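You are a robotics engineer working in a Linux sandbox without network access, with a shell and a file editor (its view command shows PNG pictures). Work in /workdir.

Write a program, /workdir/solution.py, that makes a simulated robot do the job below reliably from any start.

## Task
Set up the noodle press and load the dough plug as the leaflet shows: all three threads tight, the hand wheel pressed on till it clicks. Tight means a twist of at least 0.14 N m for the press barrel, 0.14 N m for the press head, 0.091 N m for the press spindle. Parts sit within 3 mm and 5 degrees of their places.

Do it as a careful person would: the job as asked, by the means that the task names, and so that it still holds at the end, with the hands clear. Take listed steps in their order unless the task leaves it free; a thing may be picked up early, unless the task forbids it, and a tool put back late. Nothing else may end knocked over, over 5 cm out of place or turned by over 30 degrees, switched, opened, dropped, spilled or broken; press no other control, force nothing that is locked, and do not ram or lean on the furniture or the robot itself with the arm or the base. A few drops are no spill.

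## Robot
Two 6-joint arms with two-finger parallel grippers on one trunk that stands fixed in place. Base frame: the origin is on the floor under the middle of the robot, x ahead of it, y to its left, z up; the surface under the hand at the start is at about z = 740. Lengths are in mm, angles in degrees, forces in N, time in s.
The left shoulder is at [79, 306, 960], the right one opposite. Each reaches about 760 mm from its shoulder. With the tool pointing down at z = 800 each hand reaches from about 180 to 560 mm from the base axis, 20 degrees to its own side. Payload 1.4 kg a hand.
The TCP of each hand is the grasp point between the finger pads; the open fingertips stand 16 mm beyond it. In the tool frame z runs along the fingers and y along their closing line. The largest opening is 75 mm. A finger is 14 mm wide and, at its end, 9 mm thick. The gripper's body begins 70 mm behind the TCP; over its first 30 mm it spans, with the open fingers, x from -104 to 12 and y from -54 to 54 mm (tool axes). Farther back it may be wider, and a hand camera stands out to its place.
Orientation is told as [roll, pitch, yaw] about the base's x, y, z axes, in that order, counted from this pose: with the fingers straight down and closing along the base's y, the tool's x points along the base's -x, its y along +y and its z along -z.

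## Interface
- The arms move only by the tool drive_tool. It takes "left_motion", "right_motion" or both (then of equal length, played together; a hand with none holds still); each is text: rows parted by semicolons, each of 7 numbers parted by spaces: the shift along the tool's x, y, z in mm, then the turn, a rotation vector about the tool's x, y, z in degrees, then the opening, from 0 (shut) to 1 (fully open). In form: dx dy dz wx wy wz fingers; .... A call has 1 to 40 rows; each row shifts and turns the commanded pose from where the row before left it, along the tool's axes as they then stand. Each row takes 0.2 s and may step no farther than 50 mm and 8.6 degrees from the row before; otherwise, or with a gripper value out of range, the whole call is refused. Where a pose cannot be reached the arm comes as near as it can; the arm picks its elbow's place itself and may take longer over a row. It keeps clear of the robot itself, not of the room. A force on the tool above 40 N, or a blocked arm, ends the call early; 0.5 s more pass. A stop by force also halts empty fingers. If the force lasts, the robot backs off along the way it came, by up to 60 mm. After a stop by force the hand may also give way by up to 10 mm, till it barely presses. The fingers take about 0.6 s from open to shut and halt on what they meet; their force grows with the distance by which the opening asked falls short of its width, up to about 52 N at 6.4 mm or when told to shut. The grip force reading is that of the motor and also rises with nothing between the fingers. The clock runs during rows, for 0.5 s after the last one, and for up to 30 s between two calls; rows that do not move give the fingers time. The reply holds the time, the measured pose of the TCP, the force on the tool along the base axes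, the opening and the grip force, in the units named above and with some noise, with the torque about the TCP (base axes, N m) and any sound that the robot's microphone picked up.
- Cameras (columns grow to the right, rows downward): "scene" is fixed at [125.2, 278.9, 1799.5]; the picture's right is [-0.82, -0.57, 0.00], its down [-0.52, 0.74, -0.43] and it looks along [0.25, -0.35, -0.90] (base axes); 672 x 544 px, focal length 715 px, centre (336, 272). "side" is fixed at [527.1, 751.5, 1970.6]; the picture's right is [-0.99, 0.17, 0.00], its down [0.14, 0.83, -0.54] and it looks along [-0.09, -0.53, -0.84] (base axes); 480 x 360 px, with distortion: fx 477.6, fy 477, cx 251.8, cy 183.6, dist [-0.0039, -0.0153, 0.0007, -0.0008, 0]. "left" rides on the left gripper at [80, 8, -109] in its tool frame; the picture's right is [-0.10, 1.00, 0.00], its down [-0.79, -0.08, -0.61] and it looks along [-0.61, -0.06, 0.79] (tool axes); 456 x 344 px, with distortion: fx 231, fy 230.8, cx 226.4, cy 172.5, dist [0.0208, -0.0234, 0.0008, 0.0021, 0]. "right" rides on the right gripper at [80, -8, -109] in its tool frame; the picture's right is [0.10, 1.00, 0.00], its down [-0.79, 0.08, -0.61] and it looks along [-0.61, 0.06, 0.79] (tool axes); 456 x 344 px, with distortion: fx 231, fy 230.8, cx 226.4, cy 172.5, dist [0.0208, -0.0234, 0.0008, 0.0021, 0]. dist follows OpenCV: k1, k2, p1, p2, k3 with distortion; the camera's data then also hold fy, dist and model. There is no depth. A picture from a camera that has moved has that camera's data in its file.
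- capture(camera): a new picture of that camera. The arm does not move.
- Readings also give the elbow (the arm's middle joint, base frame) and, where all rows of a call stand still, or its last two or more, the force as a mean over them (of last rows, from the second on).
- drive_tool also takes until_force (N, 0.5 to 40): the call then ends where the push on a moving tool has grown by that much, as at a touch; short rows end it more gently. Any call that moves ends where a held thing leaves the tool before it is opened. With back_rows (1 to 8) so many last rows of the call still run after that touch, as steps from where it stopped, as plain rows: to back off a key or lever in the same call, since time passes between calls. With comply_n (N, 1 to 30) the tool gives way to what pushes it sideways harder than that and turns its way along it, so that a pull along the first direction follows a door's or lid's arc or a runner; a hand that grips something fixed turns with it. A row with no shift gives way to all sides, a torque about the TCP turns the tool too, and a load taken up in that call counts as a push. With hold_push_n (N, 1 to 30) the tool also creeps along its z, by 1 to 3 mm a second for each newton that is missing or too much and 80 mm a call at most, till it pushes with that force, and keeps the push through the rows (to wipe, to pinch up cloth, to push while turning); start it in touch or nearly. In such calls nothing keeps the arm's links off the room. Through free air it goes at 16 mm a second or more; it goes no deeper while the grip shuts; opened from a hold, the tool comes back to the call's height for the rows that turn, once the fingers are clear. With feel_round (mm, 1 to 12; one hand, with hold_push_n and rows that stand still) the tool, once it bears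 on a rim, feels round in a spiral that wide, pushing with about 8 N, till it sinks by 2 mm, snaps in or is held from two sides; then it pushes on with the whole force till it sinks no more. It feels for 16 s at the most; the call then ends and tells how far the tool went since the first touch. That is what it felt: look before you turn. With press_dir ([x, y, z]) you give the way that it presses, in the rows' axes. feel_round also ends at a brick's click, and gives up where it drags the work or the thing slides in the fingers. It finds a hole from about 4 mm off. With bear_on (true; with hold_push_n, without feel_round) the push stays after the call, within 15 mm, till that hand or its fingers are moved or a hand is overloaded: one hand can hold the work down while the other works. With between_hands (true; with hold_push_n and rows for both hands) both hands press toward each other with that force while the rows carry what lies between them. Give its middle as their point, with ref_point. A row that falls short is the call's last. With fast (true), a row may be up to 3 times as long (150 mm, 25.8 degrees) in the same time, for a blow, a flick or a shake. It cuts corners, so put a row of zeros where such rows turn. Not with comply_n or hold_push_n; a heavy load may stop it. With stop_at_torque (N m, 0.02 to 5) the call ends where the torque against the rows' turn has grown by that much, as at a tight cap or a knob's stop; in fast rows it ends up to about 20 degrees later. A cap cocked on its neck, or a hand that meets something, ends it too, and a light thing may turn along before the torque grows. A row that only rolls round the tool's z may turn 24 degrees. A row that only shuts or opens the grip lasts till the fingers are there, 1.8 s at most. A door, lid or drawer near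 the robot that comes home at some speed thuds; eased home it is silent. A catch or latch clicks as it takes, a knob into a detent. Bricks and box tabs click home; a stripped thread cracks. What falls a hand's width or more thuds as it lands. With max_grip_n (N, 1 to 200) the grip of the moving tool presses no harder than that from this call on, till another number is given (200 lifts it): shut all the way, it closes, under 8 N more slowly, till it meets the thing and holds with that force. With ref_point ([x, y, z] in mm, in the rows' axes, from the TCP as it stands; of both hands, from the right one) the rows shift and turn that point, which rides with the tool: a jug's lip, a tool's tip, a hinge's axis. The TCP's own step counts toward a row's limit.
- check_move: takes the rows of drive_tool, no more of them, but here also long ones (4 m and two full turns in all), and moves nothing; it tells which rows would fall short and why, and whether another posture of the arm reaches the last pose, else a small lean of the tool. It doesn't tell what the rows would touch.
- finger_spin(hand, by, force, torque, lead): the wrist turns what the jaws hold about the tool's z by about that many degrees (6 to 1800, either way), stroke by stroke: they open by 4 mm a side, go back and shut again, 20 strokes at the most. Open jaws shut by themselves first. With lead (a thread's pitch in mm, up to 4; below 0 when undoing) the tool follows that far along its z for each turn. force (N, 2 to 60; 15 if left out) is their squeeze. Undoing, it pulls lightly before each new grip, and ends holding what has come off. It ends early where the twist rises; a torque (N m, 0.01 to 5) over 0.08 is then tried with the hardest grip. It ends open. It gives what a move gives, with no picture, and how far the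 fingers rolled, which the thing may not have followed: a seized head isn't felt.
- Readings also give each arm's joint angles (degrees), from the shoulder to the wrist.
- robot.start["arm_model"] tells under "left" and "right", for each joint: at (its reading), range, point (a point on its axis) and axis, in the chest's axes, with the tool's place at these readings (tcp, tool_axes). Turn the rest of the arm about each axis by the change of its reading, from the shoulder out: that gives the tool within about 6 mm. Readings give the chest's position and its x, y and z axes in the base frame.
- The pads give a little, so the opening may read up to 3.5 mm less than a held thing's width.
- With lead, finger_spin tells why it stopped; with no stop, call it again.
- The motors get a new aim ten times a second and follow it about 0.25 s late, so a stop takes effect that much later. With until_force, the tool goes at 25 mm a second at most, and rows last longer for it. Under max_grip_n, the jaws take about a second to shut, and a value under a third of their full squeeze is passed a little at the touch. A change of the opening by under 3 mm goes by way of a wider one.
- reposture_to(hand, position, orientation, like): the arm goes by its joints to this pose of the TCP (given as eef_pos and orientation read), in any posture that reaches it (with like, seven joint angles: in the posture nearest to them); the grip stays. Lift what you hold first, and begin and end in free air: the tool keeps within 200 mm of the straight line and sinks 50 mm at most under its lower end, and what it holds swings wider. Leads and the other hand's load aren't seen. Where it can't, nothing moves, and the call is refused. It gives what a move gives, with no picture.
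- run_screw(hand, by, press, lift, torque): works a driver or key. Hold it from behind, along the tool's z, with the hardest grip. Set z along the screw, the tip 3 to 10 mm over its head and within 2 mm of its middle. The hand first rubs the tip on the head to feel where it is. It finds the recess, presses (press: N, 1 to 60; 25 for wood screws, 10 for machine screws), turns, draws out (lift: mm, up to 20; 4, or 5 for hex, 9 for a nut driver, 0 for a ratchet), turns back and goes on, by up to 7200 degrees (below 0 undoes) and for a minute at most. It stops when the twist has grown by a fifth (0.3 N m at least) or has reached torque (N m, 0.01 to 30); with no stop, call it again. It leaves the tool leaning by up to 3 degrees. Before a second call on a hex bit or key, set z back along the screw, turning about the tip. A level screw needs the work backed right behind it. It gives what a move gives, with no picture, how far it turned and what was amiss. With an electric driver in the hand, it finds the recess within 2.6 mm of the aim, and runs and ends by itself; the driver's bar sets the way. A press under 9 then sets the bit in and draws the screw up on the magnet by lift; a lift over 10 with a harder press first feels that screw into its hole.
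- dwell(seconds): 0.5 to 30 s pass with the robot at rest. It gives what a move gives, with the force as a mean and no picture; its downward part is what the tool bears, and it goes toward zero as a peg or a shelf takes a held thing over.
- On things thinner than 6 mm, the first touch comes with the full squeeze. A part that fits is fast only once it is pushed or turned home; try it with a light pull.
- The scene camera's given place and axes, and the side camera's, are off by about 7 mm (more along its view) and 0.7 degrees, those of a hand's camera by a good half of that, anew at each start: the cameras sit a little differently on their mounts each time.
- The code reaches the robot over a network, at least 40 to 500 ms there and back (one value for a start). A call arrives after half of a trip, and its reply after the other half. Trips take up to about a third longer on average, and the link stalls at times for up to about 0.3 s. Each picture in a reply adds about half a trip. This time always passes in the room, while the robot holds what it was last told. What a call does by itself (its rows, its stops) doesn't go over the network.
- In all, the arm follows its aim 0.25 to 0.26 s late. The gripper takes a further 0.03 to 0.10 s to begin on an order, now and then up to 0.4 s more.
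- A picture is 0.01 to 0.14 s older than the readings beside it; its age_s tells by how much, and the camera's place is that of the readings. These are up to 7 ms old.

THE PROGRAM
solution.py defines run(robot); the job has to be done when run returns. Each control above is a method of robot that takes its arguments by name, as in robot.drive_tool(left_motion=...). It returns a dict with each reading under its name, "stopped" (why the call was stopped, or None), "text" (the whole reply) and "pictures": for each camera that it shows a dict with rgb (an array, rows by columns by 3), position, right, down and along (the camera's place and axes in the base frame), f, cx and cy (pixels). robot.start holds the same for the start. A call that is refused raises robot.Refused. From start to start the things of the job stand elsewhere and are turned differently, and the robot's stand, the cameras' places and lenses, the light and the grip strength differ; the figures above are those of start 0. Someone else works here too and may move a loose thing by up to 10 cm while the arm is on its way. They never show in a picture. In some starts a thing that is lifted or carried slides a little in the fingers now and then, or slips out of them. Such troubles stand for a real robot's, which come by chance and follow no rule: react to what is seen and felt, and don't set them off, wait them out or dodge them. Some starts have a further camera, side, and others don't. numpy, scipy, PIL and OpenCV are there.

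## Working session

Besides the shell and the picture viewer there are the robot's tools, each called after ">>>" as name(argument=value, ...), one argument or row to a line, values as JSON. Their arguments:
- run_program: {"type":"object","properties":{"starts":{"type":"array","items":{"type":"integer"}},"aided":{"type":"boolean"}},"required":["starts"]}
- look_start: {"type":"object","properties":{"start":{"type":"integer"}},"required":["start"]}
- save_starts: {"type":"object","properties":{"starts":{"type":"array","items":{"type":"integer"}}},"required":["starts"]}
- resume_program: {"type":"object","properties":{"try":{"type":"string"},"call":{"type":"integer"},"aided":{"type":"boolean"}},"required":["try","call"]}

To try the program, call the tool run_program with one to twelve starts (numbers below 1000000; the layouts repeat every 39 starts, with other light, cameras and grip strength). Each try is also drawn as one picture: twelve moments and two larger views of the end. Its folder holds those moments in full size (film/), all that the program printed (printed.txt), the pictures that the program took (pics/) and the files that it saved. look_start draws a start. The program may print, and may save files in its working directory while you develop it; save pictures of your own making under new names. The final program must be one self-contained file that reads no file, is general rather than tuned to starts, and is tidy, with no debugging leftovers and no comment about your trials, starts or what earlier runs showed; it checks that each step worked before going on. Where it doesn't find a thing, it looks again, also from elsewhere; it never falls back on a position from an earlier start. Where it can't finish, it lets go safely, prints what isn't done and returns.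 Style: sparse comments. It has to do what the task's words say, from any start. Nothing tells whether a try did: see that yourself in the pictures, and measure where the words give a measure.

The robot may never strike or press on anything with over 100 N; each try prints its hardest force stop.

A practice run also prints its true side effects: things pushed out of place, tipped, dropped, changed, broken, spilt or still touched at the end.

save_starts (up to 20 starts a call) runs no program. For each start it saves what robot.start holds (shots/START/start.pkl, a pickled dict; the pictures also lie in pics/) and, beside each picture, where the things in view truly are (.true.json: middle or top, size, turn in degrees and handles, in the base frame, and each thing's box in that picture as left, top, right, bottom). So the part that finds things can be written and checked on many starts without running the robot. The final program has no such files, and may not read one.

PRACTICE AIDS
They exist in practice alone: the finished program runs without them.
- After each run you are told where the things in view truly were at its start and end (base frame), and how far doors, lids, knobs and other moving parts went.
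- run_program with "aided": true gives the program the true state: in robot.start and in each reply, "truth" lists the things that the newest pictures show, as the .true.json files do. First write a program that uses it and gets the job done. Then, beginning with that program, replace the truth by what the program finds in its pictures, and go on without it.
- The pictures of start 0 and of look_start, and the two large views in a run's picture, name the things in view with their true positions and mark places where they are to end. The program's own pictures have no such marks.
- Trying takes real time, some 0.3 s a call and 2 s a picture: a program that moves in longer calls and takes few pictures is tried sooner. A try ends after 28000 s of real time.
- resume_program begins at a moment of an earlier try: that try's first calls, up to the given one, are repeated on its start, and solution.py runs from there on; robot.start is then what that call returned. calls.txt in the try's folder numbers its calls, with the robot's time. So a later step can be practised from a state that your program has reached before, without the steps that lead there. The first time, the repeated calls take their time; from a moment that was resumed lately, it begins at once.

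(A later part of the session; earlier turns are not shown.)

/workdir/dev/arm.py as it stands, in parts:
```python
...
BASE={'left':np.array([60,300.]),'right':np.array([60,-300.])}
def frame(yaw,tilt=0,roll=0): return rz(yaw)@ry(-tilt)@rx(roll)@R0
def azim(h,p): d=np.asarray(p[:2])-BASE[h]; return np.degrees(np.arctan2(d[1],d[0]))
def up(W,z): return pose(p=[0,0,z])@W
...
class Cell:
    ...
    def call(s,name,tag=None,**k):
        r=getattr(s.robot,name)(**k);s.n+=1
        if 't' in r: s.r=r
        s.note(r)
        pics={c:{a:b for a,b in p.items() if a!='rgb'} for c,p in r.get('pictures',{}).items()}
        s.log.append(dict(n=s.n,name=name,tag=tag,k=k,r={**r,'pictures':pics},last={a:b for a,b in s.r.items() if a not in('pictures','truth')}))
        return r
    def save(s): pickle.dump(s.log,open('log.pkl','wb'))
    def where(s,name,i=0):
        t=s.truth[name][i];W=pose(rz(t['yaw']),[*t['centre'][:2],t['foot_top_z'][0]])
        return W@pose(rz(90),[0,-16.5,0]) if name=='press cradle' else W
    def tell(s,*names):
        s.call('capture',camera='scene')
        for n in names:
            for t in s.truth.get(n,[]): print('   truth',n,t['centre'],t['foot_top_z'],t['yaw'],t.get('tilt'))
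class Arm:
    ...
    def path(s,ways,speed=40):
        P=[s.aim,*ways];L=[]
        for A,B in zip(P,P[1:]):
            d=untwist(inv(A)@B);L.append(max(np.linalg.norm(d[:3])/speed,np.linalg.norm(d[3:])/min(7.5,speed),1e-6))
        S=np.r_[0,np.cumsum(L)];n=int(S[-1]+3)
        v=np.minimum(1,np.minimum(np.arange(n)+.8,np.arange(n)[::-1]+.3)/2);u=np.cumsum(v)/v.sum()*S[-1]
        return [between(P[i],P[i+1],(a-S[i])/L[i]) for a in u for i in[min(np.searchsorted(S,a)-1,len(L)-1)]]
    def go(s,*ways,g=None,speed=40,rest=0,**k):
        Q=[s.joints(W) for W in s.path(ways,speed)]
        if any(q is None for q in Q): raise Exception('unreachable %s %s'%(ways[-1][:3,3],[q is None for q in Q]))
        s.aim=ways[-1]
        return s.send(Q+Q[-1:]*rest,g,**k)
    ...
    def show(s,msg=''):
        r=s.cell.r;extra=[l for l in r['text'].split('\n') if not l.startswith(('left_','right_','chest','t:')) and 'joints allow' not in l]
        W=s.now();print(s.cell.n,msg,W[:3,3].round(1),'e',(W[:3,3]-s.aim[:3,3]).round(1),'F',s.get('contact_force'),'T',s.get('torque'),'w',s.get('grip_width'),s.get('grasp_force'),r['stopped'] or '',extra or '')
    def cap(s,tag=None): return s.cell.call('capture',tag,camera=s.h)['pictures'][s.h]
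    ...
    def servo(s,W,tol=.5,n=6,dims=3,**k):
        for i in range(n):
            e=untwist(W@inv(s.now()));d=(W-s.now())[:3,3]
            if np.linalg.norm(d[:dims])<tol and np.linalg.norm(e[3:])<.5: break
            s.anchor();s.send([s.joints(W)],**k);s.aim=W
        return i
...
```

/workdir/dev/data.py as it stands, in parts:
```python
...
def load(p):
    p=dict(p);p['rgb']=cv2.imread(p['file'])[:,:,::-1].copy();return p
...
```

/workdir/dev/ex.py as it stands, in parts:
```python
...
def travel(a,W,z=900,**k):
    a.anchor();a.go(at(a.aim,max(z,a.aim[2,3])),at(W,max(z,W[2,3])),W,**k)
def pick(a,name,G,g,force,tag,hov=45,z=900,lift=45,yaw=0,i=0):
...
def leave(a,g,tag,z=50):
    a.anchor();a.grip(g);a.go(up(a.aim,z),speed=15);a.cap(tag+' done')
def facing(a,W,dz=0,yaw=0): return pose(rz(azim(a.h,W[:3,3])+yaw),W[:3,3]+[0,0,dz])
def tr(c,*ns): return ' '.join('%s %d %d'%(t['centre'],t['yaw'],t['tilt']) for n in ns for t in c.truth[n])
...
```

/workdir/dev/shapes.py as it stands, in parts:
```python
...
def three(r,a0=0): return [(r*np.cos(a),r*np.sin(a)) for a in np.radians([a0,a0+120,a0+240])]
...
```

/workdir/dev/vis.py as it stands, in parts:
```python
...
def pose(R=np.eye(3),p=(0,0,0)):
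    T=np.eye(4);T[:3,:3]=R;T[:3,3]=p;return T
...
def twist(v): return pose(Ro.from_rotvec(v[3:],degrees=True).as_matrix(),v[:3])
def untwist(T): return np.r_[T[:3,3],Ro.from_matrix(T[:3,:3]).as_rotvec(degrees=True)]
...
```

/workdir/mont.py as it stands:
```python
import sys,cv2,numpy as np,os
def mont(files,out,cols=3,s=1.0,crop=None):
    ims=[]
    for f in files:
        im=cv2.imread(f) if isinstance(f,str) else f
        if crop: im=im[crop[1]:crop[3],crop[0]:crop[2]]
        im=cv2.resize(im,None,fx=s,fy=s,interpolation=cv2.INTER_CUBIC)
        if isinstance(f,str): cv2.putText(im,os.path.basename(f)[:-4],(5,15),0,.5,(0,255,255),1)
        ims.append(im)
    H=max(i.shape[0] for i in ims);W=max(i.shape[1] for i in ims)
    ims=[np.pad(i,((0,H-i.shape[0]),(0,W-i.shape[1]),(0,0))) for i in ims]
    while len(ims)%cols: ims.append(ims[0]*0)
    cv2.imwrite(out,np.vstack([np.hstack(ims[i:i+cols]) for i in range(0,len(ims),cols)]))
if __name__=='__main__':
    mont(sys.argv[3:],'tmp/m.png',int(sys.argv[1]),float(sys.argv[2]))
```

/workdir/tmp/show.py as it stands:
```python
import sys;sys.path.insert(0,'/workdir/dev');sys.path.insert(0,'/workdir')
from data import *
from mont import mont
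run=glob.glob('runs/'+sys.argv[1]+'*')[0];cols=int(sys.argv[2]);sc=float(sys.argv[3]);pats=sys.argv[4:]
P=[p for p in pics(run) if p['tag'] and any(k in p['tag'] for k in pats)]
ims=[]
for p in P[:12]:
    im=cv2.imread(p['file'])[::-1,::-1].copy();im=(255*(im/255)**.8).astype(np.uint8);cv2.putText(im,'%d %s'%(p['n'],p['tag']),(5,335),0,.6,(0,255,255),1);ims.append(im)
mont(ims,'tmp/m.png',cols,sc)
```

>>> resume_program(
  try="016_start3",
  call=433,
  aided=true,
)

```text
start 3: the program ran to its end; ended at 688 s after 71 calls; force stops 0; side effects: none; picture: runs/017_start3/film.png
truly, at the start (base frame, mm): press foot middle [300.0, -40.0, 756.0], turned 88.0 degrees; noodle dish middle [294.0, 192.0, 754.0], turned 100.0 degrees; press leg middle [470.0, 243.0, 790.0], turned -99.0 degrees; press leg middle [462.0, 194.0, 790.0], turned -99.0 degrees; press leg middle [454.0, 145.0, 790.0], turned -99.0 degrees; press cradle middle [295.0, 343.0, 748.0], turned 20.0 degrees; noodle die middle [448.0, 25.0, 749.0], turned 106.0 degrees; dough plug middle [381.0, -448.0, 760.0], turned -166.0 degrees; piston middle [356.0, -297.0, 755.0], turned -99.0 degrees; press barrel middle [473.0, -350.0, 778.0], turned -48.0 degrees; press head middle [452.0, -129.0, 757.0], turned 126.0 degrees; press spindle middle [351.0, 97.0, 767.0], turned 127.0 degrees; hand wheel middle [324.0, -179.0, 753.0], turned 81.0 degrees; pin rack middle [458.0, 169.0, 753.0], turned -99.0 degrees; dough saucer middle [264.0, -430.0, 747.0], turned -90.0 degrees; leaflet middle [616.0, -20.0, 873.0], turned -90.0 degrees
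truly, at the end (base frame, mm): press foot middle [300.0, -40.0, 756.0], turned 88.0 degrees; noodle dish middle [307.0, -44.0, 771.0], turned 76.0 degrees; press leg middle [331.0, -99.0, 799.0], turned -137.0 degrees; press leg middle [336.0, 15.0, 799.0], turned -127.0 degrees; press cradle middle [310.0, -27.0, 837.0], turned -33.0 degrees; piston middle [301.0, -40.0, 910.0], turned -54.0 degrees; press barrel middle [301.0, -40.0, 876.0], turned 5.0 degrees; press head middle [301.0, -40.0, 923.0], turned 146.0 degrees; press spindle middle [301.0, -40.0, 954.0], turned 116.0 degrees; hand wheel middle [324.0, -179.0, 753.0], turned 81.0 degrees; chilli paste pot middle [244.0, 505.0, 753.0], turned -90.0 degrees; pot cap middle [334.0, 505.0, 745.0], turned -90.0 degrees; thumb nut middle [439.0, 510.0, 748.0], turned -90.0 degrees; thumb nut middle [439.0, 575.0, 748.0], turned -90.0 degrees; steamed leaf parcel middle [299.0, 633.0, 753.0], turned -86.0 degrees; steamed leaf parcel middle [359.0, 633.0, 753.0], turned -92.0 degrees
14 gripped spindle [350.9  97.6 781.5] e [-0.1  0.6 -0.5] F [-0.5, -0.6, 0.6] T [0.03, -0.05, 0.01] w 24.9 26.3  
33 down [300.3 -38.6 978.5] e [-0.4  0.1 17.8] F [2.7, 3.1, 9.8] T [-0.18, 0.16, 0.01] w 24.6 31.0  
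34 wig [299.9 -38.  978.1] e [-0.8  0.7 19.5] F [-0.6, -1.0, 9.0] T [-0.11, 0.05, 0.02] w 24.6 31.8  
   truth press spindle [301.0, -38.0, 966.0] [938.0, 994.0] 122.0 2
n 35
turn Tz 0.08 t6 -0.13 lag 0.56 F [3.5 3.4 3. ] e [-0.8 -0.5  3.5] [300.0, -40.0, 965.0] 33 0 [309.0, -26.0, 837.0] -32 0 
turn Tz 0.07 t6 0.22 lag 0.59 F [-2.1 -2.7 -1.2] e [-0.8 -1.9 -0. ] [300.0, -40.0, 963.0] -146 0 [308.0, -26.0, 837.0] -32 0 
turn Tz 0.06 t6 -0.06 lag 0.43 F [1.  3.1 1. ] e [-0.1 -0.7  1.1] [301.0, -40.0, 961.0] 36 0 [309.0, -26.0, 837.0] -32 0 
turn Tz 0.04 t6 0.34 lag 0.25 F [-5.1 -4.8  0.3] e [-1.1 -0.9 -0. ] [300.0, -40.0, 959.0] -143 0 [309.0, -27.0, 837.0] -32 0 
turn Tz 0.08 t6 -0.07 lag 0.78 F [1.5 3.4 0.3] e [-0.2 -1.1 -0. ] [301.0, -41.0, 957.0] 39 0 [310.0, -27.0, 837.0] -32 0 
turn Tz 0.10 t6 0.25 lag 0.95 F [-3.9 -1.  -0.5] e [-1.3 -1.5 -0.4] [301.0, -41.0, 955.0] -139 0 [310.0, -27.0, 837.0] -32 0 
turn Tz -0.02 t6 -0.03 lag 0.00 F [-0.7 -0.1 -0.3] e [0. 0. 0.] [301.0, -40.0, 954.0] 120 0 [310.0, -27.0, 837.0] -32 0 ['stopped in row 14 (right hand): the torque grew by the amount asked; the commanded pose is now the measured one']
 more Tz 0.08 t6 0.14 lag 0.27 F [-1.5 -2.4 -0.1] e [ 0.2  0.2 -0.1] [301.0, -40.0, 954.0] 119 0 [310.0, -26.0, 837.0] -33 0 
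 more Tz 0.14 t6 0.14 lag 0.77 F [-1.1 -0.6  0.4] e [ 0.3  0.1 -0. ] [301.0, -40.0, 954.0] 118 0 [310.0, -27.0, 837.0] -34 0 
 more Tz 0.19 t6 0.21 lag 0.96 F [ 0.6 -0.2  0. ] e [0.3 0.  0.1] [301.0, -40.0, 954.0] 116 0 [310.0, -27.0, 838.0] -35 0 
 more Tz 0.16 t6 0.14 lag 0.78 F [1.1 1.  0.9] e [-0.1  0.2 -0. ] [301.0, -40.0, 954.0] 115 0 [310.0, -27.0, 838.0] -35 0 
 more Tz 0.33 t6 0.43 lag 1.31 F [-1.8 -3.4  0.7] e [-0.3  0.5 -0.1] [300.0, -40.0, 954.0] 114 0 [310.0, -27.0, 838.0] -35 0 
back Tz 0.02 t6 0.05 lag -0.46 F [-2.  -1.7 -0.4] e [-0.   0.4 -0.2] [301.0, -40.0, 954.0] 116 0 [310.0, -26.0, 837.0] -34 0 
   truth press spindle [301.0, -40.0, 954.0] [927.0, 982.0] 116.0 0
```

```bash
cd /workdir; head -16 runs/017_start3/printed.txt | cut -c1-170
```

```text
14 gripped spindle [350.9  97.6 781.5] e [-0.1  0.6 -0.5] F [-0.5, -0.6, 0.6] T [0.03, -0.05, 0.01] w 24.9 26.3  
33 down [300.3 -38.6 978.5] e [-0.4  0.1 17.8] F [2.7, 3.1, 9.8] T [-0.18, 0.16, 0.01] w 24.6 31.0  
34 wig [299.9 -38.  978.1] e [-0.8  0.7 19.5] F [-0.6, -1.0, 9.0] T [-0.11, 0.05, 0.02] w 24.6 31.8  
   truth press spindle [301.0, -38.0, 966.0] [938.0, 994.0] 122.0 2
n 35
turn Tz 0.08 t6 -0.13 lag 0.56 F [3.5 3.4 3. ] e [-0.8 -0.5  3.5] [300.0, -40.0, 965.0] 33 0 [309.0, -26.0, 837.0] -32 0 
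turn Tz 0.07 t6 0.22 lag 0.59 F [-2.1 -2.7 -1.2] e [-0.8 -1.9 -0. ] [300.0, -40.0, 963.0] -146 0 [308.0, -26.0, 837.0] -32 0 
turn Tz 0.06 t6 -0.06 lag 0.43 F [1.  3.1 1. ] e [-0.1 -0.7  1.1] [301.0, -40.0, 961.0] 36 0 [309.0, -26.0, 837.0] -32 0 
turn Tz 0.04 t6 0.34 lag 0.25 F [-5.1 -4.8  0.3] e [-1.1 -0.9 -0. ] [300.0, -40.0, 959.0] -143 0 [309.0, -27.0, 837.0] -32 0 
turn Tz 0.08 t6 -0.07 lag 0.78 F [1.5 3.4 0.3] e [-0.2 -1.1 -0. ] [301.0, -41.0, 957.0] 39 0 [310.0, -27.0, 837.0] -32 0 
turn Tz 0.10 t6 0.25 lag 0.95 F [-3.9 -1.  -0.5] e [-1.3 -1.5 -0.4] [301.0, -41.0, 955.0] -139 0 [310.0, -27.0, 837.0] -32 0 
turn Tz -0.02 t6 -0.03 lag 0.00 F [-0.7 -0.1 -0.3] e [0. 0. 0.] [301.0, -40.0, 954.0] 120 0 [310.0, -27.0, 837.0] -32 0 ['stopped in row 14 (right hand): the torque grew 
 more Tz 0.08 t6 0.14 lag 0.27 F [-1.5 -2.4 -0.1] e [ 0.2  0.2 -0.1] [301.0, -40.0, 954.0] 119 0 [310.0, -26.0, 837.0] -33 0 
 more Tz 0.14 t6 0.14 lag 0.77 F [-1.1 -0.6  0.4] e [ 0.3  0.1 -0. ] [301.0, -40.0, 954.0] 118 0 [310.0, -27.0, 837.0] -34 0 
 more Tz 0.19 t6 0.21 lag 0.96 F [ 0.6 -0.2  0. ] e [0.3 0.  0.1] [301.0, -40.0, 954.0] 116 0 [310.0, -27.0, 838.0] -35 0 
 more Tz 0.16 t6 0.14 lag 0.78 F [1.1 1.  0.9] e [-0.1  0.2 -0. ] [301.0, -40.0, 954.0] 115 0 [310.0, -27.0, 838.0] -35 0 
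```

```bash
cd /workdir; cat > solution.py <<'E'
import sys;sys.path.insert(0,'/workdir/dev')
from ex import *
def run(robot):
    c=Cell(robot)
    try: main(c)
    finally: c.save()
def main(c):
    a=c.R
    F=c.where('press foot')
    a.go(pose(frame(45,25),[300,-40,1030]),pose(frame(25,25),[330,-200,1030]))
    H=pick(a,'hand wheel',pose(frame(0,20),[0,0,27]),1,40,'wheel',z=900)
    P=facing(a,F,230)@inv(H)
    travel(a,up(P,22),1030);a.servo(up(P,22));a.cap('wheel over');c.tell('hand wheel','press spindle');print('n',c.n)
    a.go(up(P,14),speed=4);a.servo(up(P,14))
    for i in range(14):
        a.go(up(a.aim,-4),speed=4);a.show();print(tr(c,'hand wheel'))
    a.go(P);leave(a,1,'wheel',25);c.tell('hand wheel','press spindle')
E
```

```text
(no output)
```

>>> resume_program(
  try="017_start3",
  call=503,
  aided=true,
)

```text
start 3: the program ran to its end; ended at 745 s after 51 calls; force stops 2, the hardest at 51 N; side effects: none; picture: runs/018_start3/film.png
truly, at the start (base frame, mm): press foot middle [300.0, -40.0, 756.0], turned 88.0 degrees; noodle dish middle [294.0, 192.0, 754.0], turned 100.0 degrees; press leg middle [470.0, 243.0, 790.0], turned -99.0 degrees; press leg middle [462.0, 194.0, 790.0], turned -99.0 degrees; press leg middle [454.0, 145.0, 790.0], turned -99.0 degrees; press cradle middle [295.0, 343.0, 748.0], turned 20.0 degrees; noodle die middle [448.0, 25.0, 749.0], turned 106.0 degrees; dough plug middle [381.0, -448.0, 760.0], turned -166.0 degrees; piston middle [356.0, -297.0, 755.0], turned -99.0 degrees; press barrel middle [473.0, -350.0, 778.0], turned -48.0 degrees; press head middle [452.0, -129.0, 757.0], turned 126.0 degrees; press spindle middle [351.0, 97.0, 767.0], turned 127.0 degrees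; hand wheel middle [324.0, -179.0, 753.0], turned 81.0 degrees; pin rack middle [458.0, 169.0, 753.0], turned -99.0 degrees; dough saucer middle [264.0, -430.0, 747.0], turned -90.0 degrees; leaflet middle [616.0, -20.0, 873.0], turned -90.0 degrees
truly, at the end (base frame, mm): press foot middle [300.0, -40.0, 756.0], turned 88.0 degrees; noodle dish middle [307.0, -44.0, 771.0], turned 76.0 degrees; press leg middle [331.0, -99.0, 799.0], turned -134.0 degrees; press leg middle [335.0, 16.0, 798.0], turned -128.0 degrees; press cradle middle [309.0, -26.0, 837.0], turned -32.0 degrees; press barrel middle [300.0, -40.0, 876.0], turned 7.0 degrees; press head middle [300.0, -40.0, 923.0], turned 147.0 degrees; press spindle middle [301.0, -40.0, 954.0], turned 117.0 degrees; hand wheel middle [266.0, 174.0, 753.0], turned -80.0 degrees; chilli paste pot middle [244.0, 505.0, 753.0], turned -90.0 degrees; pot cap middle [334.0, 505.0, 745.0], turned -90.0 degrees; thumb nut middle [439.0, 510.0, 748.0], turned -90.0 degrees; thumb nut middle [439.0, 575.0, 748.0], turned -90.0 degrees; steamed leaf parcel middle [299.0, 633.0, 753.0], turned -86.0 degrees; steamed leaf parcel middle [359.0, 633.0, 753.0], turned -92.0 degrees; steamed leaf parcel middle [239.0, 633.0, 753.0], turned -93.0 degrees
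[ 304.   -24.7 1022.1] e [ 0.1  0.1 -0.7] F [0.4, 1.7, 0.6] T [-0.05, 0.0, -0.02] w 28.6 35.9  ['stops so far: 2, the hardest at 51 N']
[298.0, -33.0, 1026.0] 66 86
34  [ 303.4  -24.8 1017.6] e [-0.4  0.1 -1.2] F [0.4, 0.7, 0.1] T [-0.02, 0.01, -0.01] w 28.6 35.6  ['stops so far: 2, the hardest at 51 N']
[298.0, -34.0, 1021.0] 66 86
35  [ 303.4  -25.  1013.7] e [-0.4 -0.2 -1.1] F [0.4, 1.3, 1.1] T [0.01, 0.01, -0.01] w 28.6 35.3  ['stops so far: 2, the hardest at 51 N']
[297.0, -34.0, 1017.0] 66 86
36  [ 303.3  -25.1 1010.3] e [-0.6 -0.3 -0.5] F [1.1, 1.1, 1.7] T [0.0, -0.01, -0.01] w 28.6 36.4  ['stops so far: 2, the hardest at 51 N']
[297.0, -34.0, 1014.0] 66 86
37  [ 303.9  -24.2 1005.8] e [ 0.   0.6 -1. ] F [1.2, 1.2, 1.6] T [-0.03, 0.0, 0.0] w 28.6 35.5  ['stops so far: 2, the hardest at 51 N']
[298.0, -33.0, 1010.0] 66 86
38  [ 303.4  -24.6 1004.4] e [-0.5  0.2  1.6] F [1.5, 1.9, 2.4] T [-0.07, 0.08, -0.01] w 28.6 35.4  ['stops so far: 2, the hardest at 51 N']
[298.0, -34.0, 1008.0] 66 86
39  [ 304.5  -24.4 1004.2] e [0.6 0.4 5.4] F [1.3, 2.6, 3.7] T [-0.15, 0.08, -0.02] w 28.6 35.4  ['stops so far: 2, the hardest at 51 N']
[298.0, -33.0, 1008.0] 66 86
40  [ 304.8  -23.7 1003.9] e [0.9 1.2 9.1] F [-0.8, 1.0, 4.4] T [-0.09, 0.01, 0.0] w 28.6 35.6  ['stops so far: 2, the hardest at 51 N']
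[299.0, -33.0, 1008.0] 67 86
41  [ 305.1  -23.1 1003.5] e [ 1.2  1.8 12.7] F [-2.3, -3.0, 4.8] T [-0.19, 0.05, -0.03] w 28.6 35.8  ['stops so far: 2, the hardest at 51 N']
[299.0, -32.0, 1008.0] 67 86
42  [ 305.4  -22.  1003.3] e [ 1.5  2.8 16.5] F [0.1, 0.6, 6.9] T [-0.24, 0.04, -0.02] w 28.6 35.5  ['stops so far: 2, the hardest at 51 N']
[300.0, -31.0, 1008.0] 67 86
43  [ 306.4  -20.9 1003.3] e [ 2.5  3.9 20.5] F [-0.1, 0.6, 8.3] T [-0.28, 0.1, -0.04] w 28.3 35.3  ['stops so far: 2, the hardest at 51 N']
[301.0, -30.0, 1008.0] 66 86
44  [ 307.5  -19.4 1002.7] e [ 3.6  5.4 23.9] F [-0.8, -1.4, 8.7] T [-0.3, 0.05, -0.06] w 28.3 34.2  ['stops so far: 2, the hardest at 51 N']
[302.0, -29.0, 1007.0] 65 86
45  [ 308.3  -18.3 1002.3] e [ 4.4  6.5 27.5] F [0.0, -0.4, 9.7] T [-0.35, 0.07, 0.0] w 28.0 32.4  ['stops so far: 2, the hardest at 51 N']
[302.0, -28.0, 1007.0] 64 86
46  [ 310.7  -15.4 1001.4] e [ 6.8  9.4 30.6] F [0.3, -0.1, 11.8] T [-0.4, 0.14, 0.02] w 27.5 30.2  ['stops so far: 2, the hardest at 51 N']
[304.0, -26.0, 1007.0] 60 87
   truth hand wheel [266.0, 174.0, 753.0] [740.0, 767.0] -80.0 180
   truth press spindle [301.0, -40.0, 954.0] [927.0, 982.0] 117.0 0
```

```bash
cd /workdir; head -12 runs/018_start3/printed.txt | cut -c1-170
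```

```text
16 gripped wheel [ 328.  -178.4  764.2] e [-0.2  0.2  0. ] F [-0.7, -0.3, 0.6] T [0.0, -0.05, 0.02] w 28.6 36.0  ['stops so far: 2, the hardest at 51 N']
   truth hand wheel [298.0, -34.0, 1039.0] [1001.0, 1076.0] 66.0 86
   truth press spindle [299.0, -40.0, 954.0] [927.0, 982.0] 118.0 0
n 27
33  [ 304.   -24.7 1022.1] e [ 0.1  0.1 -0.7] F [0.4, 1.7, 0.6] T [-0.05, 0.0, -0.02] w 28.6 35.9  ['stops so far: 2, the hardest at 51 N']
[298.0, -33.0, 1026.0] 66 86
34  [ 303.4  -24.8 1017.6] e [-0.4  0.1 -1.2] F [0.4, 0.7, 0.1] T [-0.02, 0.01, -0.01] w 28.6 35.6  ['stops so far: 2, the hardest at 51 N']
[298.0, -34.0, 1021.0] 66 86
35  [ 303.4  -25.  1013.7] e [-0.4 -0.2 -1.1] F [0.4, 1.3, 1.1] T [0.01, 0.01, -0.01] w 28.6 35.3  ['stops so far: 2, the hardest at 51 N']
[297.0, -34.0, 1017.0] 66 86
36  [ 303.3  -25.1 1010.3] e [-0.6 -0.3 -0.5] F [1.1, 1.1, 1.7] T [0.0, -0.01, -0.01] w 28.6 36.4  ['stops so far: 2, the hardest at 51 N']
[297.0, -34.0, 1014.0] 66 86
```

```bash
cd /workdir; python - <<'E'
import pickle
L=pickle.load(open('runs/018_start3/log.pkl','rb'))
for l in L[:18]:
    r=l['last'];print(l['n'],l['name'],l['tag'],r['t'],r['right_eef_pos'],r['right_orientation'],r['right_contact_force'],r['right_grip_width'],(l['r'].get('stopped') or '')[:200],[(t['centre'],t['tilt']) for t in l['r'].get('truth') or [] if t['name']=='hand wheel'])
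E
python tmp/show.py 018 3 1 wheel
```

```text
1 capture None 690.0 [294.0, -35.6, 1001.8] [3.5, -13.2, 27.8] [-1.3, -1.3, -0.5] 60.2  [([324.0, -179.0, 753.0], 0)]
2 drive_tool None 692.6 [330.3, -194.3, 1037.2] [3.9, -27.0, 20.1] [3.1, 1.8, 1.7] 60.2  [([324.0, -179.0, 753.0], 0)]
3 drive_tool None 694.8 [321.8, -173.9, 818.6] [4.0, -22.1, 19.2] [0.3, -0.9, 1.1] 74.6  [([324.0, -179.0, 753.0], 0)]
4 drive_tool None 695.6 [320.2, -173.2, 816.2] [3.9, -21.7, 19.8] [-3.0, -1.1, 1.3] 74.6  [([324.0, -179.0, 753.0], 0)]
5 drive_tool None 696.4 [322.1, -173.1, 816.4] [3.8, -21.7, 19.8] [-0.8, -0.7, 0.5] 74.6  [([324.0, -179.0, 753.0], 0)]
6 drive_tool None 697.2 [321.8, -172.5, 817.1] [3.8, -21.6, 19.9] [-0.8, -0.3, -0.5] 74.6  [([324.0, -179.0, 753.0], 0)]
7 capture wheel hover 697.2 [321.8, -172.5, 817.1] [3.8, -21.6, 19.9] [-0.8, -0.3, -0.5] 74.6  [([324.0, -179.0, 753.0], 0)]
8 drive_tool None 698.9 [328.0, -166.3, 788.9] [5.8, -23.4, 19.7] [-3.4, -3.8, 12.3] 74.7  [([324.0, -179.0, 753.0], 0)]
9 drive_tool None 699.7 [329.2, -164.5, 786.2] [6.3, -24.1, 19.6] [-8.1, -10.5, 25.2] 74.1  [([324.0, -179.0, 753.0], 0)]
10 drive_tool None 700.8 [328.3, -162.3, 788.0] [8.7, -24.3, 19.2] [-2.2, -4.8, 6.7] 74.8 stopped in row 1 (right hand): the force on the tool passed its limit at 42 N (the readings are from after the stop); the commanded pose is now the measured one [([324.0, -179.0, 753.0], 0)]
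11 drive_tool None 701.6 [330.2, -161.9, 787.5] [7.1, -24.9, 19.3] [-8.6, -10.7, 20.8] 74.2  [([324.0, -179.0, 753.0], 0)]
12 drive_tool None 702.4 [328.6, -163.0, 783.7] [6.6, -23.5, 19.8] [-9.9, -13.6, 32.5] 74.1  [([324.0, -179.0, 753.0], 0)]
13 drive_tool None 703.3 [328.3, -160.5, 789.6] [8.7, -24.1, 19.5] [-2.3, -5.1, 7.4] 74.9 stopped in row 1 (right hand): the force on the tool passed its limit at 51 N (the readings are from after the stop); the commanded pose is now the measured one [([324.0, -179.0, 753.0], 0)]
14 drive_tool None 704.0 [330.7, -160.5, 788.7] [7.4, -24.7, 19.7] [-10.0, -9.9, 21.9] 74.0  [([324.0, -179.0, 753.0], 0)]
15 drive_tool None 705.8 [325.1, -172.3, 768.7] [2.6, -22.0, 19.8] [-3.8, -1.3, 0.4] 28.8 stopped in row 1 (right hand): the held thing left the tool; the commanded pose is now the measured one [([318.0, -184.0, 769.0], 83)]
16 drive_tool None 707.0 [324.9, -172.1, 768.7] [2.5, -22.0, 19.8] [-0.7, -0.3, 0.6] 28.6  [([318.0, -184.0, 769.0], 83)]
17 drive_tool None 708.8 [320.1, -172.4, 815.3] [3.8, -21.3, 19.8] [2.2, 1.0, -2.6] 28.6  [([313.0, -184.0, 814.0], 84)]
18 capture wheel held 708.8 [320.1, -172.4, 815.3] [3.8, -21.3, 19.8] [2.2, 1.0, -2.6] 28.6  [([313.0, -184.0, 814.0], 84)]Traceback (most recent call last):
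  File "/workdir/tmp/show.py", line 5, in <module>
    P=[p for p in pics(run) if p['tag'] and any(k in p['tag'] for k in pats)]
                  ~~~~^^^^^
  File "/workdir/dev/data.py", line 5, in pics
    C=[l for l in L if l['name']=='capture'];assert len(F)==len(C),(len(F),len(C))
                                                    ^^^^^^^^^^^^^^
AssertionError: (8, 7)
```

View /workdir/tmp/m.png

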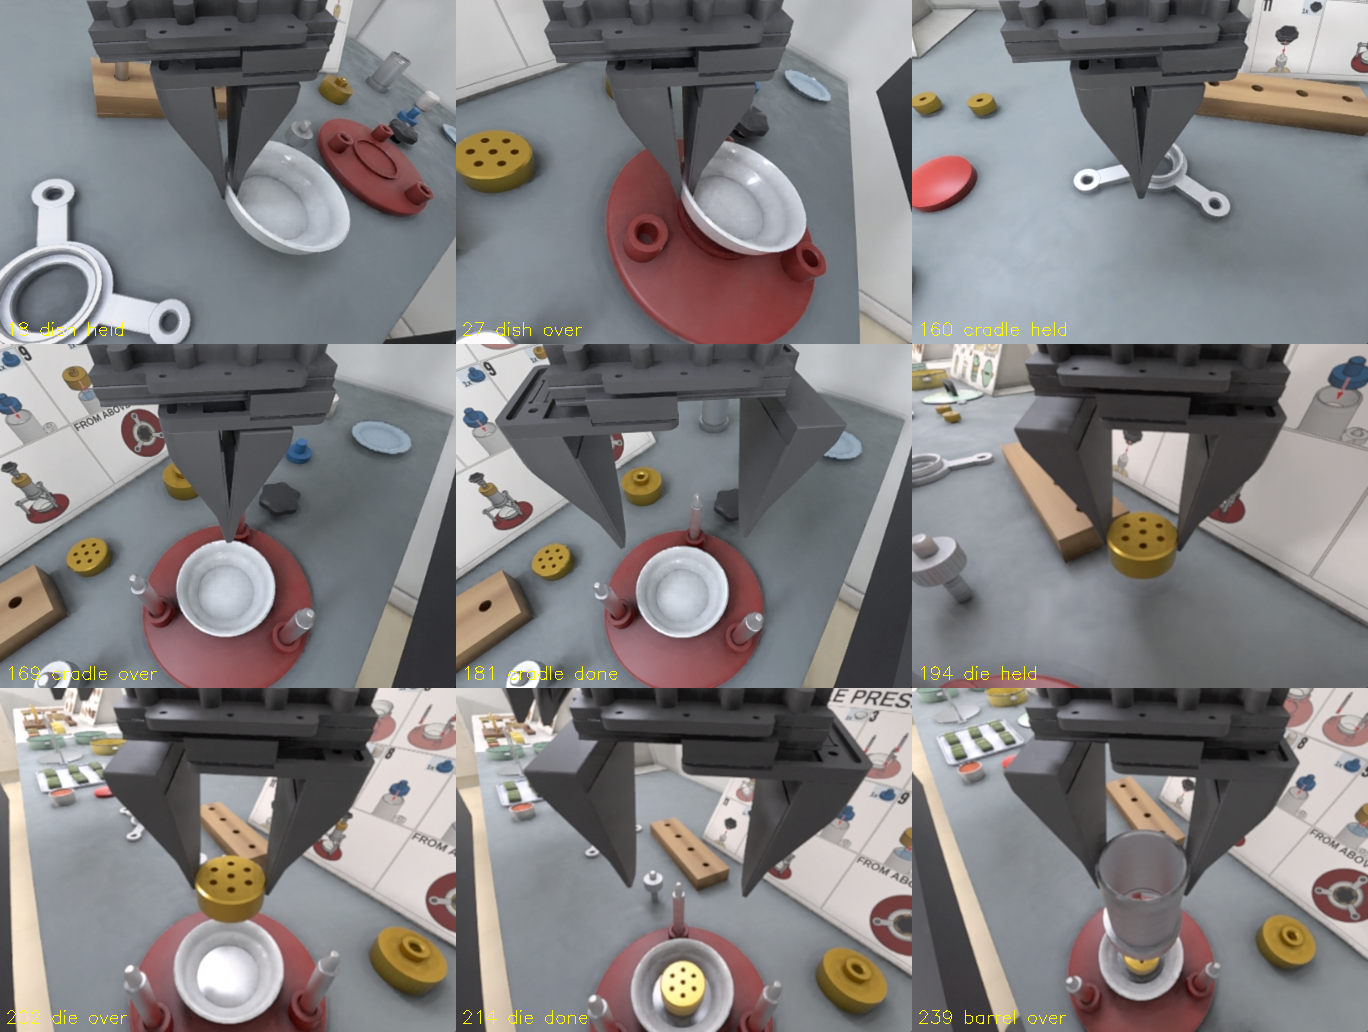

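```bash
cd /workdir; sed -i "s/H=pick(a,'hand wheel',pose(frame(0,20),\[0,0,27\]),1,40,'wheel',z=900)/H=pick(a,'hand wheel',pose(frame(0,20),[0,0,27]),.92,40,'wheel',z=900,yaw=35)/; s/pose(frame(25,25),\[330,-200,1030\])/pose(frame(50,25),[330,-220,1030])/" solution.py; python - <<'E'
s=open('/workdir/dev/data.py').read()
s=s.replace("C=[l for l in L if l['name']=='capture'];assert","C=[l for l in L if l['name']=='capture'];F=F[-len(C):];assert")
open('/workdir/dev/data.py','w').write(s)
E
```

```text
(no output)
```

>>> resume_program(
  try="017_start3",
  call=503,
  aided=true,
)

```text
start 3: the program ran to its end; ended at 742 s after 49 calls; force stops 0; side effects: none; picture: runs/019_start3/film.png
truly, at the start (base frame, mm): press foot middle [300.0, -40.0, 756.0], turned 88.0 degrees; noodle dish middle [294.0, 192.0, 754.0], turned 100.0 degrees; press leg middle [470.0, 243.0, 790.0], turned -99.0 degrees; press leg middle [462.0, 194.0, 790.0], turned -99.0 degrees; press leg middle [454.0, 145.0, 790.0], turned -99.0 degrees; press cradle middle [295.0, 343.0, 748.0], turned 20.0 degrees; noodle die middle [448.0, 25.0, 749.0], turned 106.0 degrees; dough plug middle [381.0, -448.0, 760.0], turned -166.0 degrees; piston middle [356.0, -297.0, 755.0], turned -99.0 degrees; press barrel middle [473.0, -350.0, 778.0], turned -48.0 degrees; press head middle [452.0, -129.0, 757.0], turned 126.0 degrees; press spindle middle [351.0, 97.0, 767.0], turned 127.0 degrees; hand wheel middle [324.0, -179.0, 753.0], turned 81.0 degrees; pin rack middle [458.0, 169.0, 753.0], turned -99.0 degrees; dough saucer middle [264.0, -430.0, 747.0], turned -90.0 degrees; leaflet middle [616.0, -20.0, 873.0], turned -90.0 degrees
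truly, at the end (base frame, mm): press foot middle [300.0, -40.0, 756.0], turned 88.0 degrees; noodle dish middle [307.0, -44.0, 771.0], turned 76.0 degrees; press leg middle [331.0, -99.0, 799.0], turned -134.0 degrees; press leg middle [335.0, 16.0, 799.0], turned -129.0 degrees; press cradle middle [309.0, -26.0, 837.0], turned -32.0 degrees; press barrel middle [300.0, -40.0, 876.0], turned 6.0 degrees; press head middle [300.0, -40.0, 923.0], turned 147.0 degrees; press spindle middle [300.0, -40.0, 954.0], turned 117.0 degrees; hand wheel middle [300.0, -40.0, 984.0], turned 69.0 degrees; chilli paste pot middle [244.0, 505.0, 753.0], turned -90.0 degrees; pot cap middle [334.0, 505.0, 745.0], turned -90.0 degrees; thumb nut middle [439.0, 510.0, 748.0], turned -90.0 degrees; thumb nut middle [439.0, 575.0, 748.0], turned -90.0 degrees; steamed leaf parcel middle [299.0, 633.0, 753.0], turned -86.0 degrees; steamed leaf parcel middle [359.0, 633.0, 753.0], turned -92.0 degrees; steamed leaf parcel middle [239.0, 633.0, 753.0], turned -93.0 degrees
15 gripped wheel [ 321.9 -171.   769. ] e [-2.1  8.   2. ] F [-5.8, -5.1, 26.0] T [1.94, -0.56, 0.38] w 50.7 35.7  
   truth hand wheel [298.0, -42.0, 1001.0] [987.0, 1015.0] 69.0 1
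   truth press spindle [300.0, -42.0, 954.0] [927.0, 982.0] 118.0 0
n 26
31  [ 304.4  -35.1 1009.3] e [0.3 0.7 0.3] F [1.4, 1.3, 0.2] T [0.01, -0.03, -0.03] w 50.7 35.2  
[299.0, -42.0, 989.0] 69 1
32  [ 304.8  -35.4 1005.6] e [0.6 0.4 0.6] F [1.5, 2.0, 1.5] T [-0.01, 0.05, -0.01] w 50.7 35.5  
[299.0, -42.0, 986.0] 69 1
33  [ 305.6  -34.9 1005. ] e [1.5 0.9 4.1] F [-1.7, -1.4, -0.2] T [-0.06, 0.02, -0.05] w 50.7 35.5  
[300.0, -41.0, 985.0] 69 1
34  [ 305.6  -32.9 1003.9] e [1.5 2.9 6.9] F [1.2, 2.0, 5.6] T [-0.01, 0.16, -0.02] w 50.7 35.8  ['heard: snap']
[300.0, -39.0, 984.0] 69 1
35  [ 304.7  -32.8 1003.7] e [ 0.6  3.1 10.8] F [0.8, 0.5, 5.0] T [0.0, 0.2, -0.02] w 50.7 35.4  
[299.0, -39.0, 984.0] 69 1
36  [ 304.8  -32.6 1003.5] e [ 0.7  3.3 14.6] F [0.7, 0.8, 5.5] T [-0.04, 0.22, 0.02] w 50.7 35.5  
[300.0, -39.0, 984.0] 69 0
37  [ 305.6  -31.8 1003. ] e [ 1.5  4.1 18. ] F [0.4, -0.3, 8.0] T [-0.05, 0.23, -0.03] w 50.7 35.5  
[300.0, -38.0, 984.0] 69 0
38  [ 305.7  -31.4 1002.8] e [ 1.6  4.4 21.8] F [0.1, 0.1, 11.1] T [-0.05, 0.26, 0.0] w 50.5 35.4  
[301.0, -38.0, 984.0] 69 0
39  [ 306.3  -31.7 1002.6] e [ 2.2  4.1 25.6] F [-3.0, -2.0, 10.8] T [-0.11, 0.22, 0.01] w 50.5 35.5  
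[301.0, -37.0, 984.0] 69 0
40  [ 306.4  -30.6 1002.3] e [ 2.3  5.2 29.3] F [-1.0, -2.2, 16.2] T [-0.17, 0.26, 0.07] w 50.5 35.2  
[301.0, -37.0, 984.0] 69 1
41  [ 307.1  -30.6 1002.3] e [ 3.   5.2 33.3] F [-1.3, -1.0, 14.2] T [-0.14, 0.26, 0.02] w 50.5 35.4  
[302.0, -37.0, 984.0] 69 1
42  [ 307.3  -29.5 1001.8] e [ 3.2  6.3 36.8] F [-0.9, -2.1, 16.2] T [-0.22, 0.22, 0.05] w 50.5 35.4  
[303.0, -36.0, 984.0] 69 1
43  [ 308.1  -28.8 1001.8] e [ 4.   7.  40.9] F [-1.5, -3.2, 17.7] T [-0.2, 0.18, 0.01] w 50.5 35.0  
[303.0, -35.0, 984.0] 69 1
44  [ 308.4  -28.6 1001.5] e [ 4.3  7.2 44.6] F [-3.8, -3.5, 18.0] T [-0.19, 0.19, 0.01] w 50.5 35.2  
[304.0, -35.0, 984.0] 69 1
   truth hand wheel [300.0, -40.0, 984.0] [971.0, 998.0] 69.0 0
   truth press spindle [300.0, -40.0, 954.0] [927.0, 982.0] 117.0 0
```

```bash
cd /workdir; head -12 runs/019_start3/printed.txt | cut -c1-170
```

```text
15 gripped wheel [ 321.9 -171.   769. ] e [-2.1  8.   2. ] F [-5.8, -5.1, 26.0] T [1.94, -0.56, 0.38] w 50.7 35.7  
   truth hand wheel [298.0, -42.0, 1001.0] [987.0, 1015.0] 69.0 1
   truth press spindle [300.0, -42.0, 954.0] [927.0, 982.0] 118.0 0
n 26
31  [ 304.4  -35.1 1009.3] e [0.3 0.7 0.3] F [1.4, 1.3, 0.2] T [0.01, -0.03, -0.03] w 50.7 35.2  
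[299.0, -42.0, 989.0] 69 1
32  [ 304.8  -35.4 1005.6] e [0.6 0.4 0.6] F [1.5, 2.0, 1.5] T [-0.01, 0.05, -0.01] w 50.7 35.5  
[299.0, -42.0, 986.0] 69 1
33  [ 305.6  -34.9 1005. ] e [1.5 0.9 4.1] F [-1.7, -1.4, -0.2] T [-0.06, 0.02, -0.05] w 50.7 35.5  
[300.0, -41.0, 985.0] 69 1
34  [ 305.6  -32.9 1003.9] e [1.5 2.9 6.9] F [1.2, 2.0, 5.6] T [-0.01, 0.16, -0.02] w 50.7 35.8  ['heard: snap']
[300.0, -39.0, 984.0] 69 1
```

```bash
cd /workdir; cat > tmp/k.py <<'E'
import sys;sys.path.insert(0,'dev')
from arm import *
def J(h,q):
    p,R=fk(h,q);o=[]
    for e in np.eye(6):
        p2,R2=fk(h,q+.01*e);o.append(np.r_[(p2-p)/1000,Ro.from_matrix(R2@R.T).as_rotvec()]/np.radians(.01))
    return np.array(o).T
for run,a,b in(('019_start3',30,45),('008_start3',41,49),('014_start3',28,42)):
    L=pickle.load(open(f'runs/{run}/log.pkl','rb'));h='right'
    T=lambda r:pose(rot(r[h+'_orientation']),r[h+'_eef_pos'])
    cmd=T(L[a-1]['last']);D=[]
    for l in L[a:b]:
        if l['name']!='drive_tool': continue
        for row in l['k']['right_motion'].split(';'): cmd=cmd@twist(np.array(row.split(),float)[:6])
        r=l['last'];q=ik(h,T(r)[:3,3],T(r)[:3,:3]);qc=ik(h,cmd[:3,3],cmd[:3,:3])
        D.append(np.r_[np.radians(q-qc),J(h,q).T@np.r_[r[h+'_contact_force'],r[h+'_torque']]])
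    D=np.array(D)
    print(run,[('%.1f (%.1f deg)'%(np.polyfit(D[:,j],D[:,6+j],1)[0],np.degrees(np.ptp(D[:,j])))) for j in range(6)])
E
python tmp/k.py
cat > tmp/reach.py <<'E'
import sys,json;sys.path.insert(0,'dev')
from arm import *
def ok(h,p,yaw,t):
    q=ik(h,np.array(p,float),frame(azim(h,p)+yaw,t));return q is not None and (q>LO+3).all() and (q<HI-3).all() and q[2]>24
TS=range(-10,61,5)
def tilts(h,p,zs,yaws=(0,)): return {t for t in TS if all(ok(h,[*p[:2],z],y,t) for z in zs for y in yaws)}
Z={'noodle dish':(768,782,820),'press leg':(814,822,860),'press cradle':(765,854,885),'noodle die':(763,860,890),'press barrel':(802,899,940),'dough plug':(778,932,970),'piston':(775,930,965),'press head':(762,928,965),'press spindle':(782,969,1000),'hand wheel':(767,998,1025)}
for s in range(39):
    T={}
    for c in('scene','side'):
        for t in json.load(open(f'shots/{s}/pics/000_{c}.true.json')): T[t['name'],tuple(t['centre'])]=t
    F=[t for t in T.values() if t['name']=='press foot'][0];f=np.array(F['centre'])
    out=[]
    for n,(z0,z1,z2) in Z.items():
        ts=[t for t in T.values() if t['name']==n]
        if not ts: out.append('   ?  ');continue
        p=max((t['centre'] for t in ts),key=lambda c:np.hypot(c[0]-60,c[1]-300));o=''
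        for h in SIDE:
            g=f if n!='press leg' else max((f+rz(F['yaw'])@[*v,0] for v in three(66,90)),key=lambda c:np.linalg.norm(c[:2]-BASE[h]))
            S=tilts(h,p,(z0,z0+45))&tilts(h,g,(z1,z2),(-40,0,40) if n in('press barrel','press head','press spindle') else (0,))
            o+='%3d'%min(S,key=abs) if S else '  -'
        out.append(o)
    print('%2d'%s,'%d %d'%tuple(np.linalg.norm(f[:2]-BASE[h]) for h in SIDE),'|'.join(out))
print(list(Z))
E
python tmp/reach.py
```

```text
019_start3 ['-96.9 (0.2 deg)', '82.3 (4.8 deg)', '83.9 (3.8 deg)', '-16.9 (2.1 deg)', '34.4 (0.5 deg)', '9.5 (0.4 deg)']
008_start3 ['29.9 (0.0 deg)', '78.6 (1.6 deg)', '64.3 (0.7 deg)', '9.2 (2.6 deg)', '-26.6 (0.1 deg)', '-2.6 (0.0 deg)']
014_start3 ['105.4 (0.6 deg)', '-43.5 (0.5 deg)', '83.1 (0.7 deg)', '-37.9 (0.5 deg)', '-0.2 (0.5 deg)', '9.2 (4.1 deg)']Traceback (most recent call last):
  File "/workdir/tmp/reach.py", line 11, in <module>
    for t in json.load(open(f'shots/{s}/pics/000_{c}.true.json')): T[t['name'],tuple(t['centre'])]=t
                                                                     ~^^^^^^^^
TypeError: string indices must be integers, not 'str'
```

```bash
cd /workdir; cat >> dev/data.py <<'E'
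def truth(s,cams=('scene','side','left','right')):
    T={}
    for c in cams:
        f=f'/workdir/shots/{s}/pics/000_{c}.true.json'
        if os.path.exists(f):
            for t in json.load(open(f))['things']: T[t['name'],tuple(t['centre'])]=t
    return list(T.values())
E
python - <<'E'
s=open('/workdir/tmp/reach.py').read()
s=s.replace("""    T={}
    for c in('scene','side'):
        for t in json.load(open(f'shots/{s}/pics/000_{c}.true.json')): T[t['name'],tuple(t['centre'])]=t
""","    T=dict(enumerate(truth(s)))\n").replace("from arm import *","from arm import *\nfrom data import truth")
open('/workdir/tmp/reach.py','w').write(s)
E
python tmp/reach.py
```

```text
 0 553 451  20 25| 30 45| 25  -| 30  0| 60 10|  - 10| 45 10| 45 10| 40 20|  - 20
 1 407 407   0 15|  5  -|  0 55| 10  0| 15 20| 40  5| 30  5|  - 10| 10 10| 40 15
 2 502 453  10 35| 25 40| 10  -| 20  0|  - 15| 30 10| 40 10| 45 10| 30  -| 45 20
 3 416 353   0 20|  5 30|  0 50|  0 10|  -  0|  -  0| 45  0| 25  0| 10  5| 20 10
 4 355 407   0 20|  0  -|  0 60| 25  0| 15  0| 55  5|  0  5| 35  5|  5 35| 15 15
 5 409 430   0 15|  5 45|  0 60|  -  0| 20  5| 40 10| 15 30| 30 10| 10  -| 15 25
 6 591 316  30  0| 45 55| 30 50|  -  0|  -  0|  -  0|  -  0| 45 10| 50 20|  -  5
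 7 551 463  20  0| 30 35| 25 50| 25  5| 35 10| 60 15|  - 15| 40 15| 40 25|  - 20
 8 634 441  40  0| 55 30| 40 35|  -  0|  -  5| 50 10|  - 10|  - 30|  -  -|  - 20
 9 568 423  25 20| 35 45| 25  -| 55  0|  -  5|  - 10|  - 30|  - 20| 45 35|  - 15
10 473 287   0  5| 10 35|  5 50| 30  0|  -  0|  -  0| 40  0| 55  0| 20  0| 25  5
11 457 413   0 20| 15  -|  5  -| 30  0| 35 15|  -  5| 60  5| 35  5| 20  -| 50 15
12 422 376   0 20|  0  -|  0 45| 10  0| 10 15|  -  0| 30  0| 35  0| 15 30|  - 10
13 516 411  10 15| 25  -| 15 55| 15  0| 50  0|  -  5| 30 15|  -  5| 30 10|  - 15
14 486 413   5 10| 20 30| 10 45| 10  0| 25  0|  -  5| 50  5| 55  5| 25  -| 35 15
15 517 423  10 15| 25 60| 15 55|  -  0| 50  5|  - 10|  -  5|  - 25| 35  -|  - 15
16 583 321  25  0| 45 40| 30 40| 45 10|  - 10|  -  0|  - 20|  -  0|  - 20|  -  5
17 426 379   0 25|  5  -|  0  -| 35  0| 40  0|  -  0|  -  0| 35  5| 20 20|  - 10
18 540 563  15 40| 30  -| 20  -| 20 25| 45 35|  - 35| 35 35| 50 40| 40  -|  - 40
19 509 308  10  0| 20 25| 15 30| 35  0| 20  5| 55  0| 30  0|  -  0| 30  5| 50  5
20 477 377   0 15| 15 35|  5 45| 15 15| 30  0|  -  0| 55  0| 50  0| 25  -| 45 10
21 523 385  15  5| 30 50| 15 55|  -  0| 30 20|  -  5|  - 20|  -  0| 35 25| 55 10
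22 436 304   0  -|  5 30|  0 30| 10  0| 25  0| 55  0| 20  0|  -  0| 15 10| 50  5
23 368 363   0 20|  0 30|  0  -| 35  0| 10  0|  -  0| 30  0| 30  0|  5  -| 15 10
24 565 399  20  0| 35 45| 25 35|  -  0| 60  0|  -  5| 55  5|  - 10| 45 25|  - 15
25 623 342  35  0| 55 35| 40 25|  -  0|  -  0|  -  0|  - 10|  - 20| 60  -|  - 10
26 406 343   0 10|  0  -|  0 50| 15  0| 35  0|  -  0| 40  0|  -  0| 10  5|  - 10
27 479 296   0  0| 15 20|  5 30| 50  0| 40  0|  -  0| 20  0| 50  0| 25 55| 55  5
28 434 376   0 15|  5  -|  0  -| 35  0| 30  0|  -  0| 60  0|  -  0| 15  -| 20 20
29 431 475   0 40| 10  -|  0  -| 35  5| 15 35| 10 15| 30 30|  - 15| 20  -| 35 25
30 419 341   0 20|  0 50|  0 55| 40  0|  5  5|  -  0| 20  0|  -  0| 15 15| 30 10
31 578 368  25  0| 40 30| 30 25|  -  0|  -  5|  - 20|  -  5|  -  0| 55  -|  - 20
32 538 271  15  0| 30 25| 20 10|  -  0| 60  0| 40  0|  -  0| 35  0| 40  0| 55  5
33 446 431   0 15| 10  -|  0 60|  0  0| 15  5| 55 10| 10 10| 10 10| 15  -| 55 15
34 521 339  10 20| 25 45| 15 45|  -  0| 60  0|  -  0| 45  0|  - 15| 35  5| 45 20
35 489 469   5 30| 20  -| 10 60| 30  5| 20 10|  - 15|  - 15| 35 15| 40 20| 55 20
36 450 319   0  0|  5 40|  0 35| 25  0| 45  0|  -  0| 25  0| 35  0| 20 10| 40  5
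37 434 497   0 30| 15  -|  0  -| 10 10| 25 20| 25 20| 20 35|  - 20| 20  -| 45 25
38 572 303  25  0| 35 30| 30 15|  -  0|  -  0|  - 10|  -  0|  -  0| 45 20| 40  5
['noodle dish', 'press leg', 'press cradle', 'noodle die', 'press barrel', 'dough plug', 'piston', 'press head', 'press spindle', 'hand wheel']
```

```bash
cd /workdir; cat > solution.py <<'E'
import sys;sys.path.insert(0,'/workdir/dev')
from ex import *
def run(robot):
    c=Cell(robot)
    try: main(c)
    finally: c.save()
def main(c):
    a,b=c.R,c.L
    b.go(pose(frame(-80,52),[340,130,1020]))
    for yaw,tilt,g in((0,0,1),(90,0,1),(-70,0,1),(90,0,0),(0,35,1)):
        a.go(pose(frame(yaw,tilt),[330,-150,930]),g=g,rest=3);b.cap('see')
    for p,yaw,tilt in(([250,-300,800],0,0),([220,-300,800],0,0),([200,-300,800],0,0),([200,-300,800],0,-15),([200,-300,800],80,0),([170,-300,800],80,0),([250,-300,800],0,15),([280,-300,800],0,30),([200,-300,950],0,0),([150,-130,800],60,0),([150,-500,800],-60,0),([250,0,800],60,0),([200,50,800],60,0)):
        W=pose(frame(yaw,tilt),p);d=untwist(inv(a.cmd)@W)
        r=c.call('check_move',right_motion=' '.join('%.2f'%v for v in [*d,1]));print(p,yaw,tilt,a.q(W),r['text'][:260].replace('\n',' '))
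    print(r.keys())
E
python - <<'E'
import sys;sys.path.insert(0,'/workdir/dev')
from data import *
for s in range(39):
    T=truth(s);L=[t for t in T if t['name']=='leaflet']
    o=''
    for l in L:
        if abs(l['centre'][1])<200:
            d=sorted((round(l['centre'][0]-96-t['centre'][0]),t['name'].split()[-1]) for t in T if t['name']!='leaflet' and abs(t['centre'][1]-l['centre'][1])<260)
            o+=str((l['centre'][:2],l['yaw'],d[:2]))
        else: o+=' other '+str((l['centre'],l['size'],l['yaw']))
    print(s,o)
E
```

```text
0 
1 ([692.0, 12.0], -90.0, [(68, 'leg'), (73, 'rack')])
2 
3 ([616.0, -20.0], -90.0, [(58, 'leg'), (62, 'rack')])
4 ([635.0, -10.0], -91.0, [(79, 'spindle'), (90, 'wheel')])
5 
6 
7 
8 
9 
10 
11 
12 
13 
14 
15 
16 
17 
18 
19 
20 
21 
22 ([588.0, -50.0], -90.0, [(49, 'die'), (68, 'barrel')])
23 ([629.0, 25.0], -88.0, [(63, 'wheel'), (81, 'die')])
24 
25 
26 
27 
28 ([680.0, -15.0], -92.0, [(74, 'leg'), (90, 'barrel')])
29 
30 ([634.0, -17.0], -92.0, [(85, 'spindle'), (87, 'piston')])
31 
32 
33 ([638.0, 50.0], -90.0, [(71, 'rack'), (73, 'leg')])
34 
35 
36 
37 
38 
```

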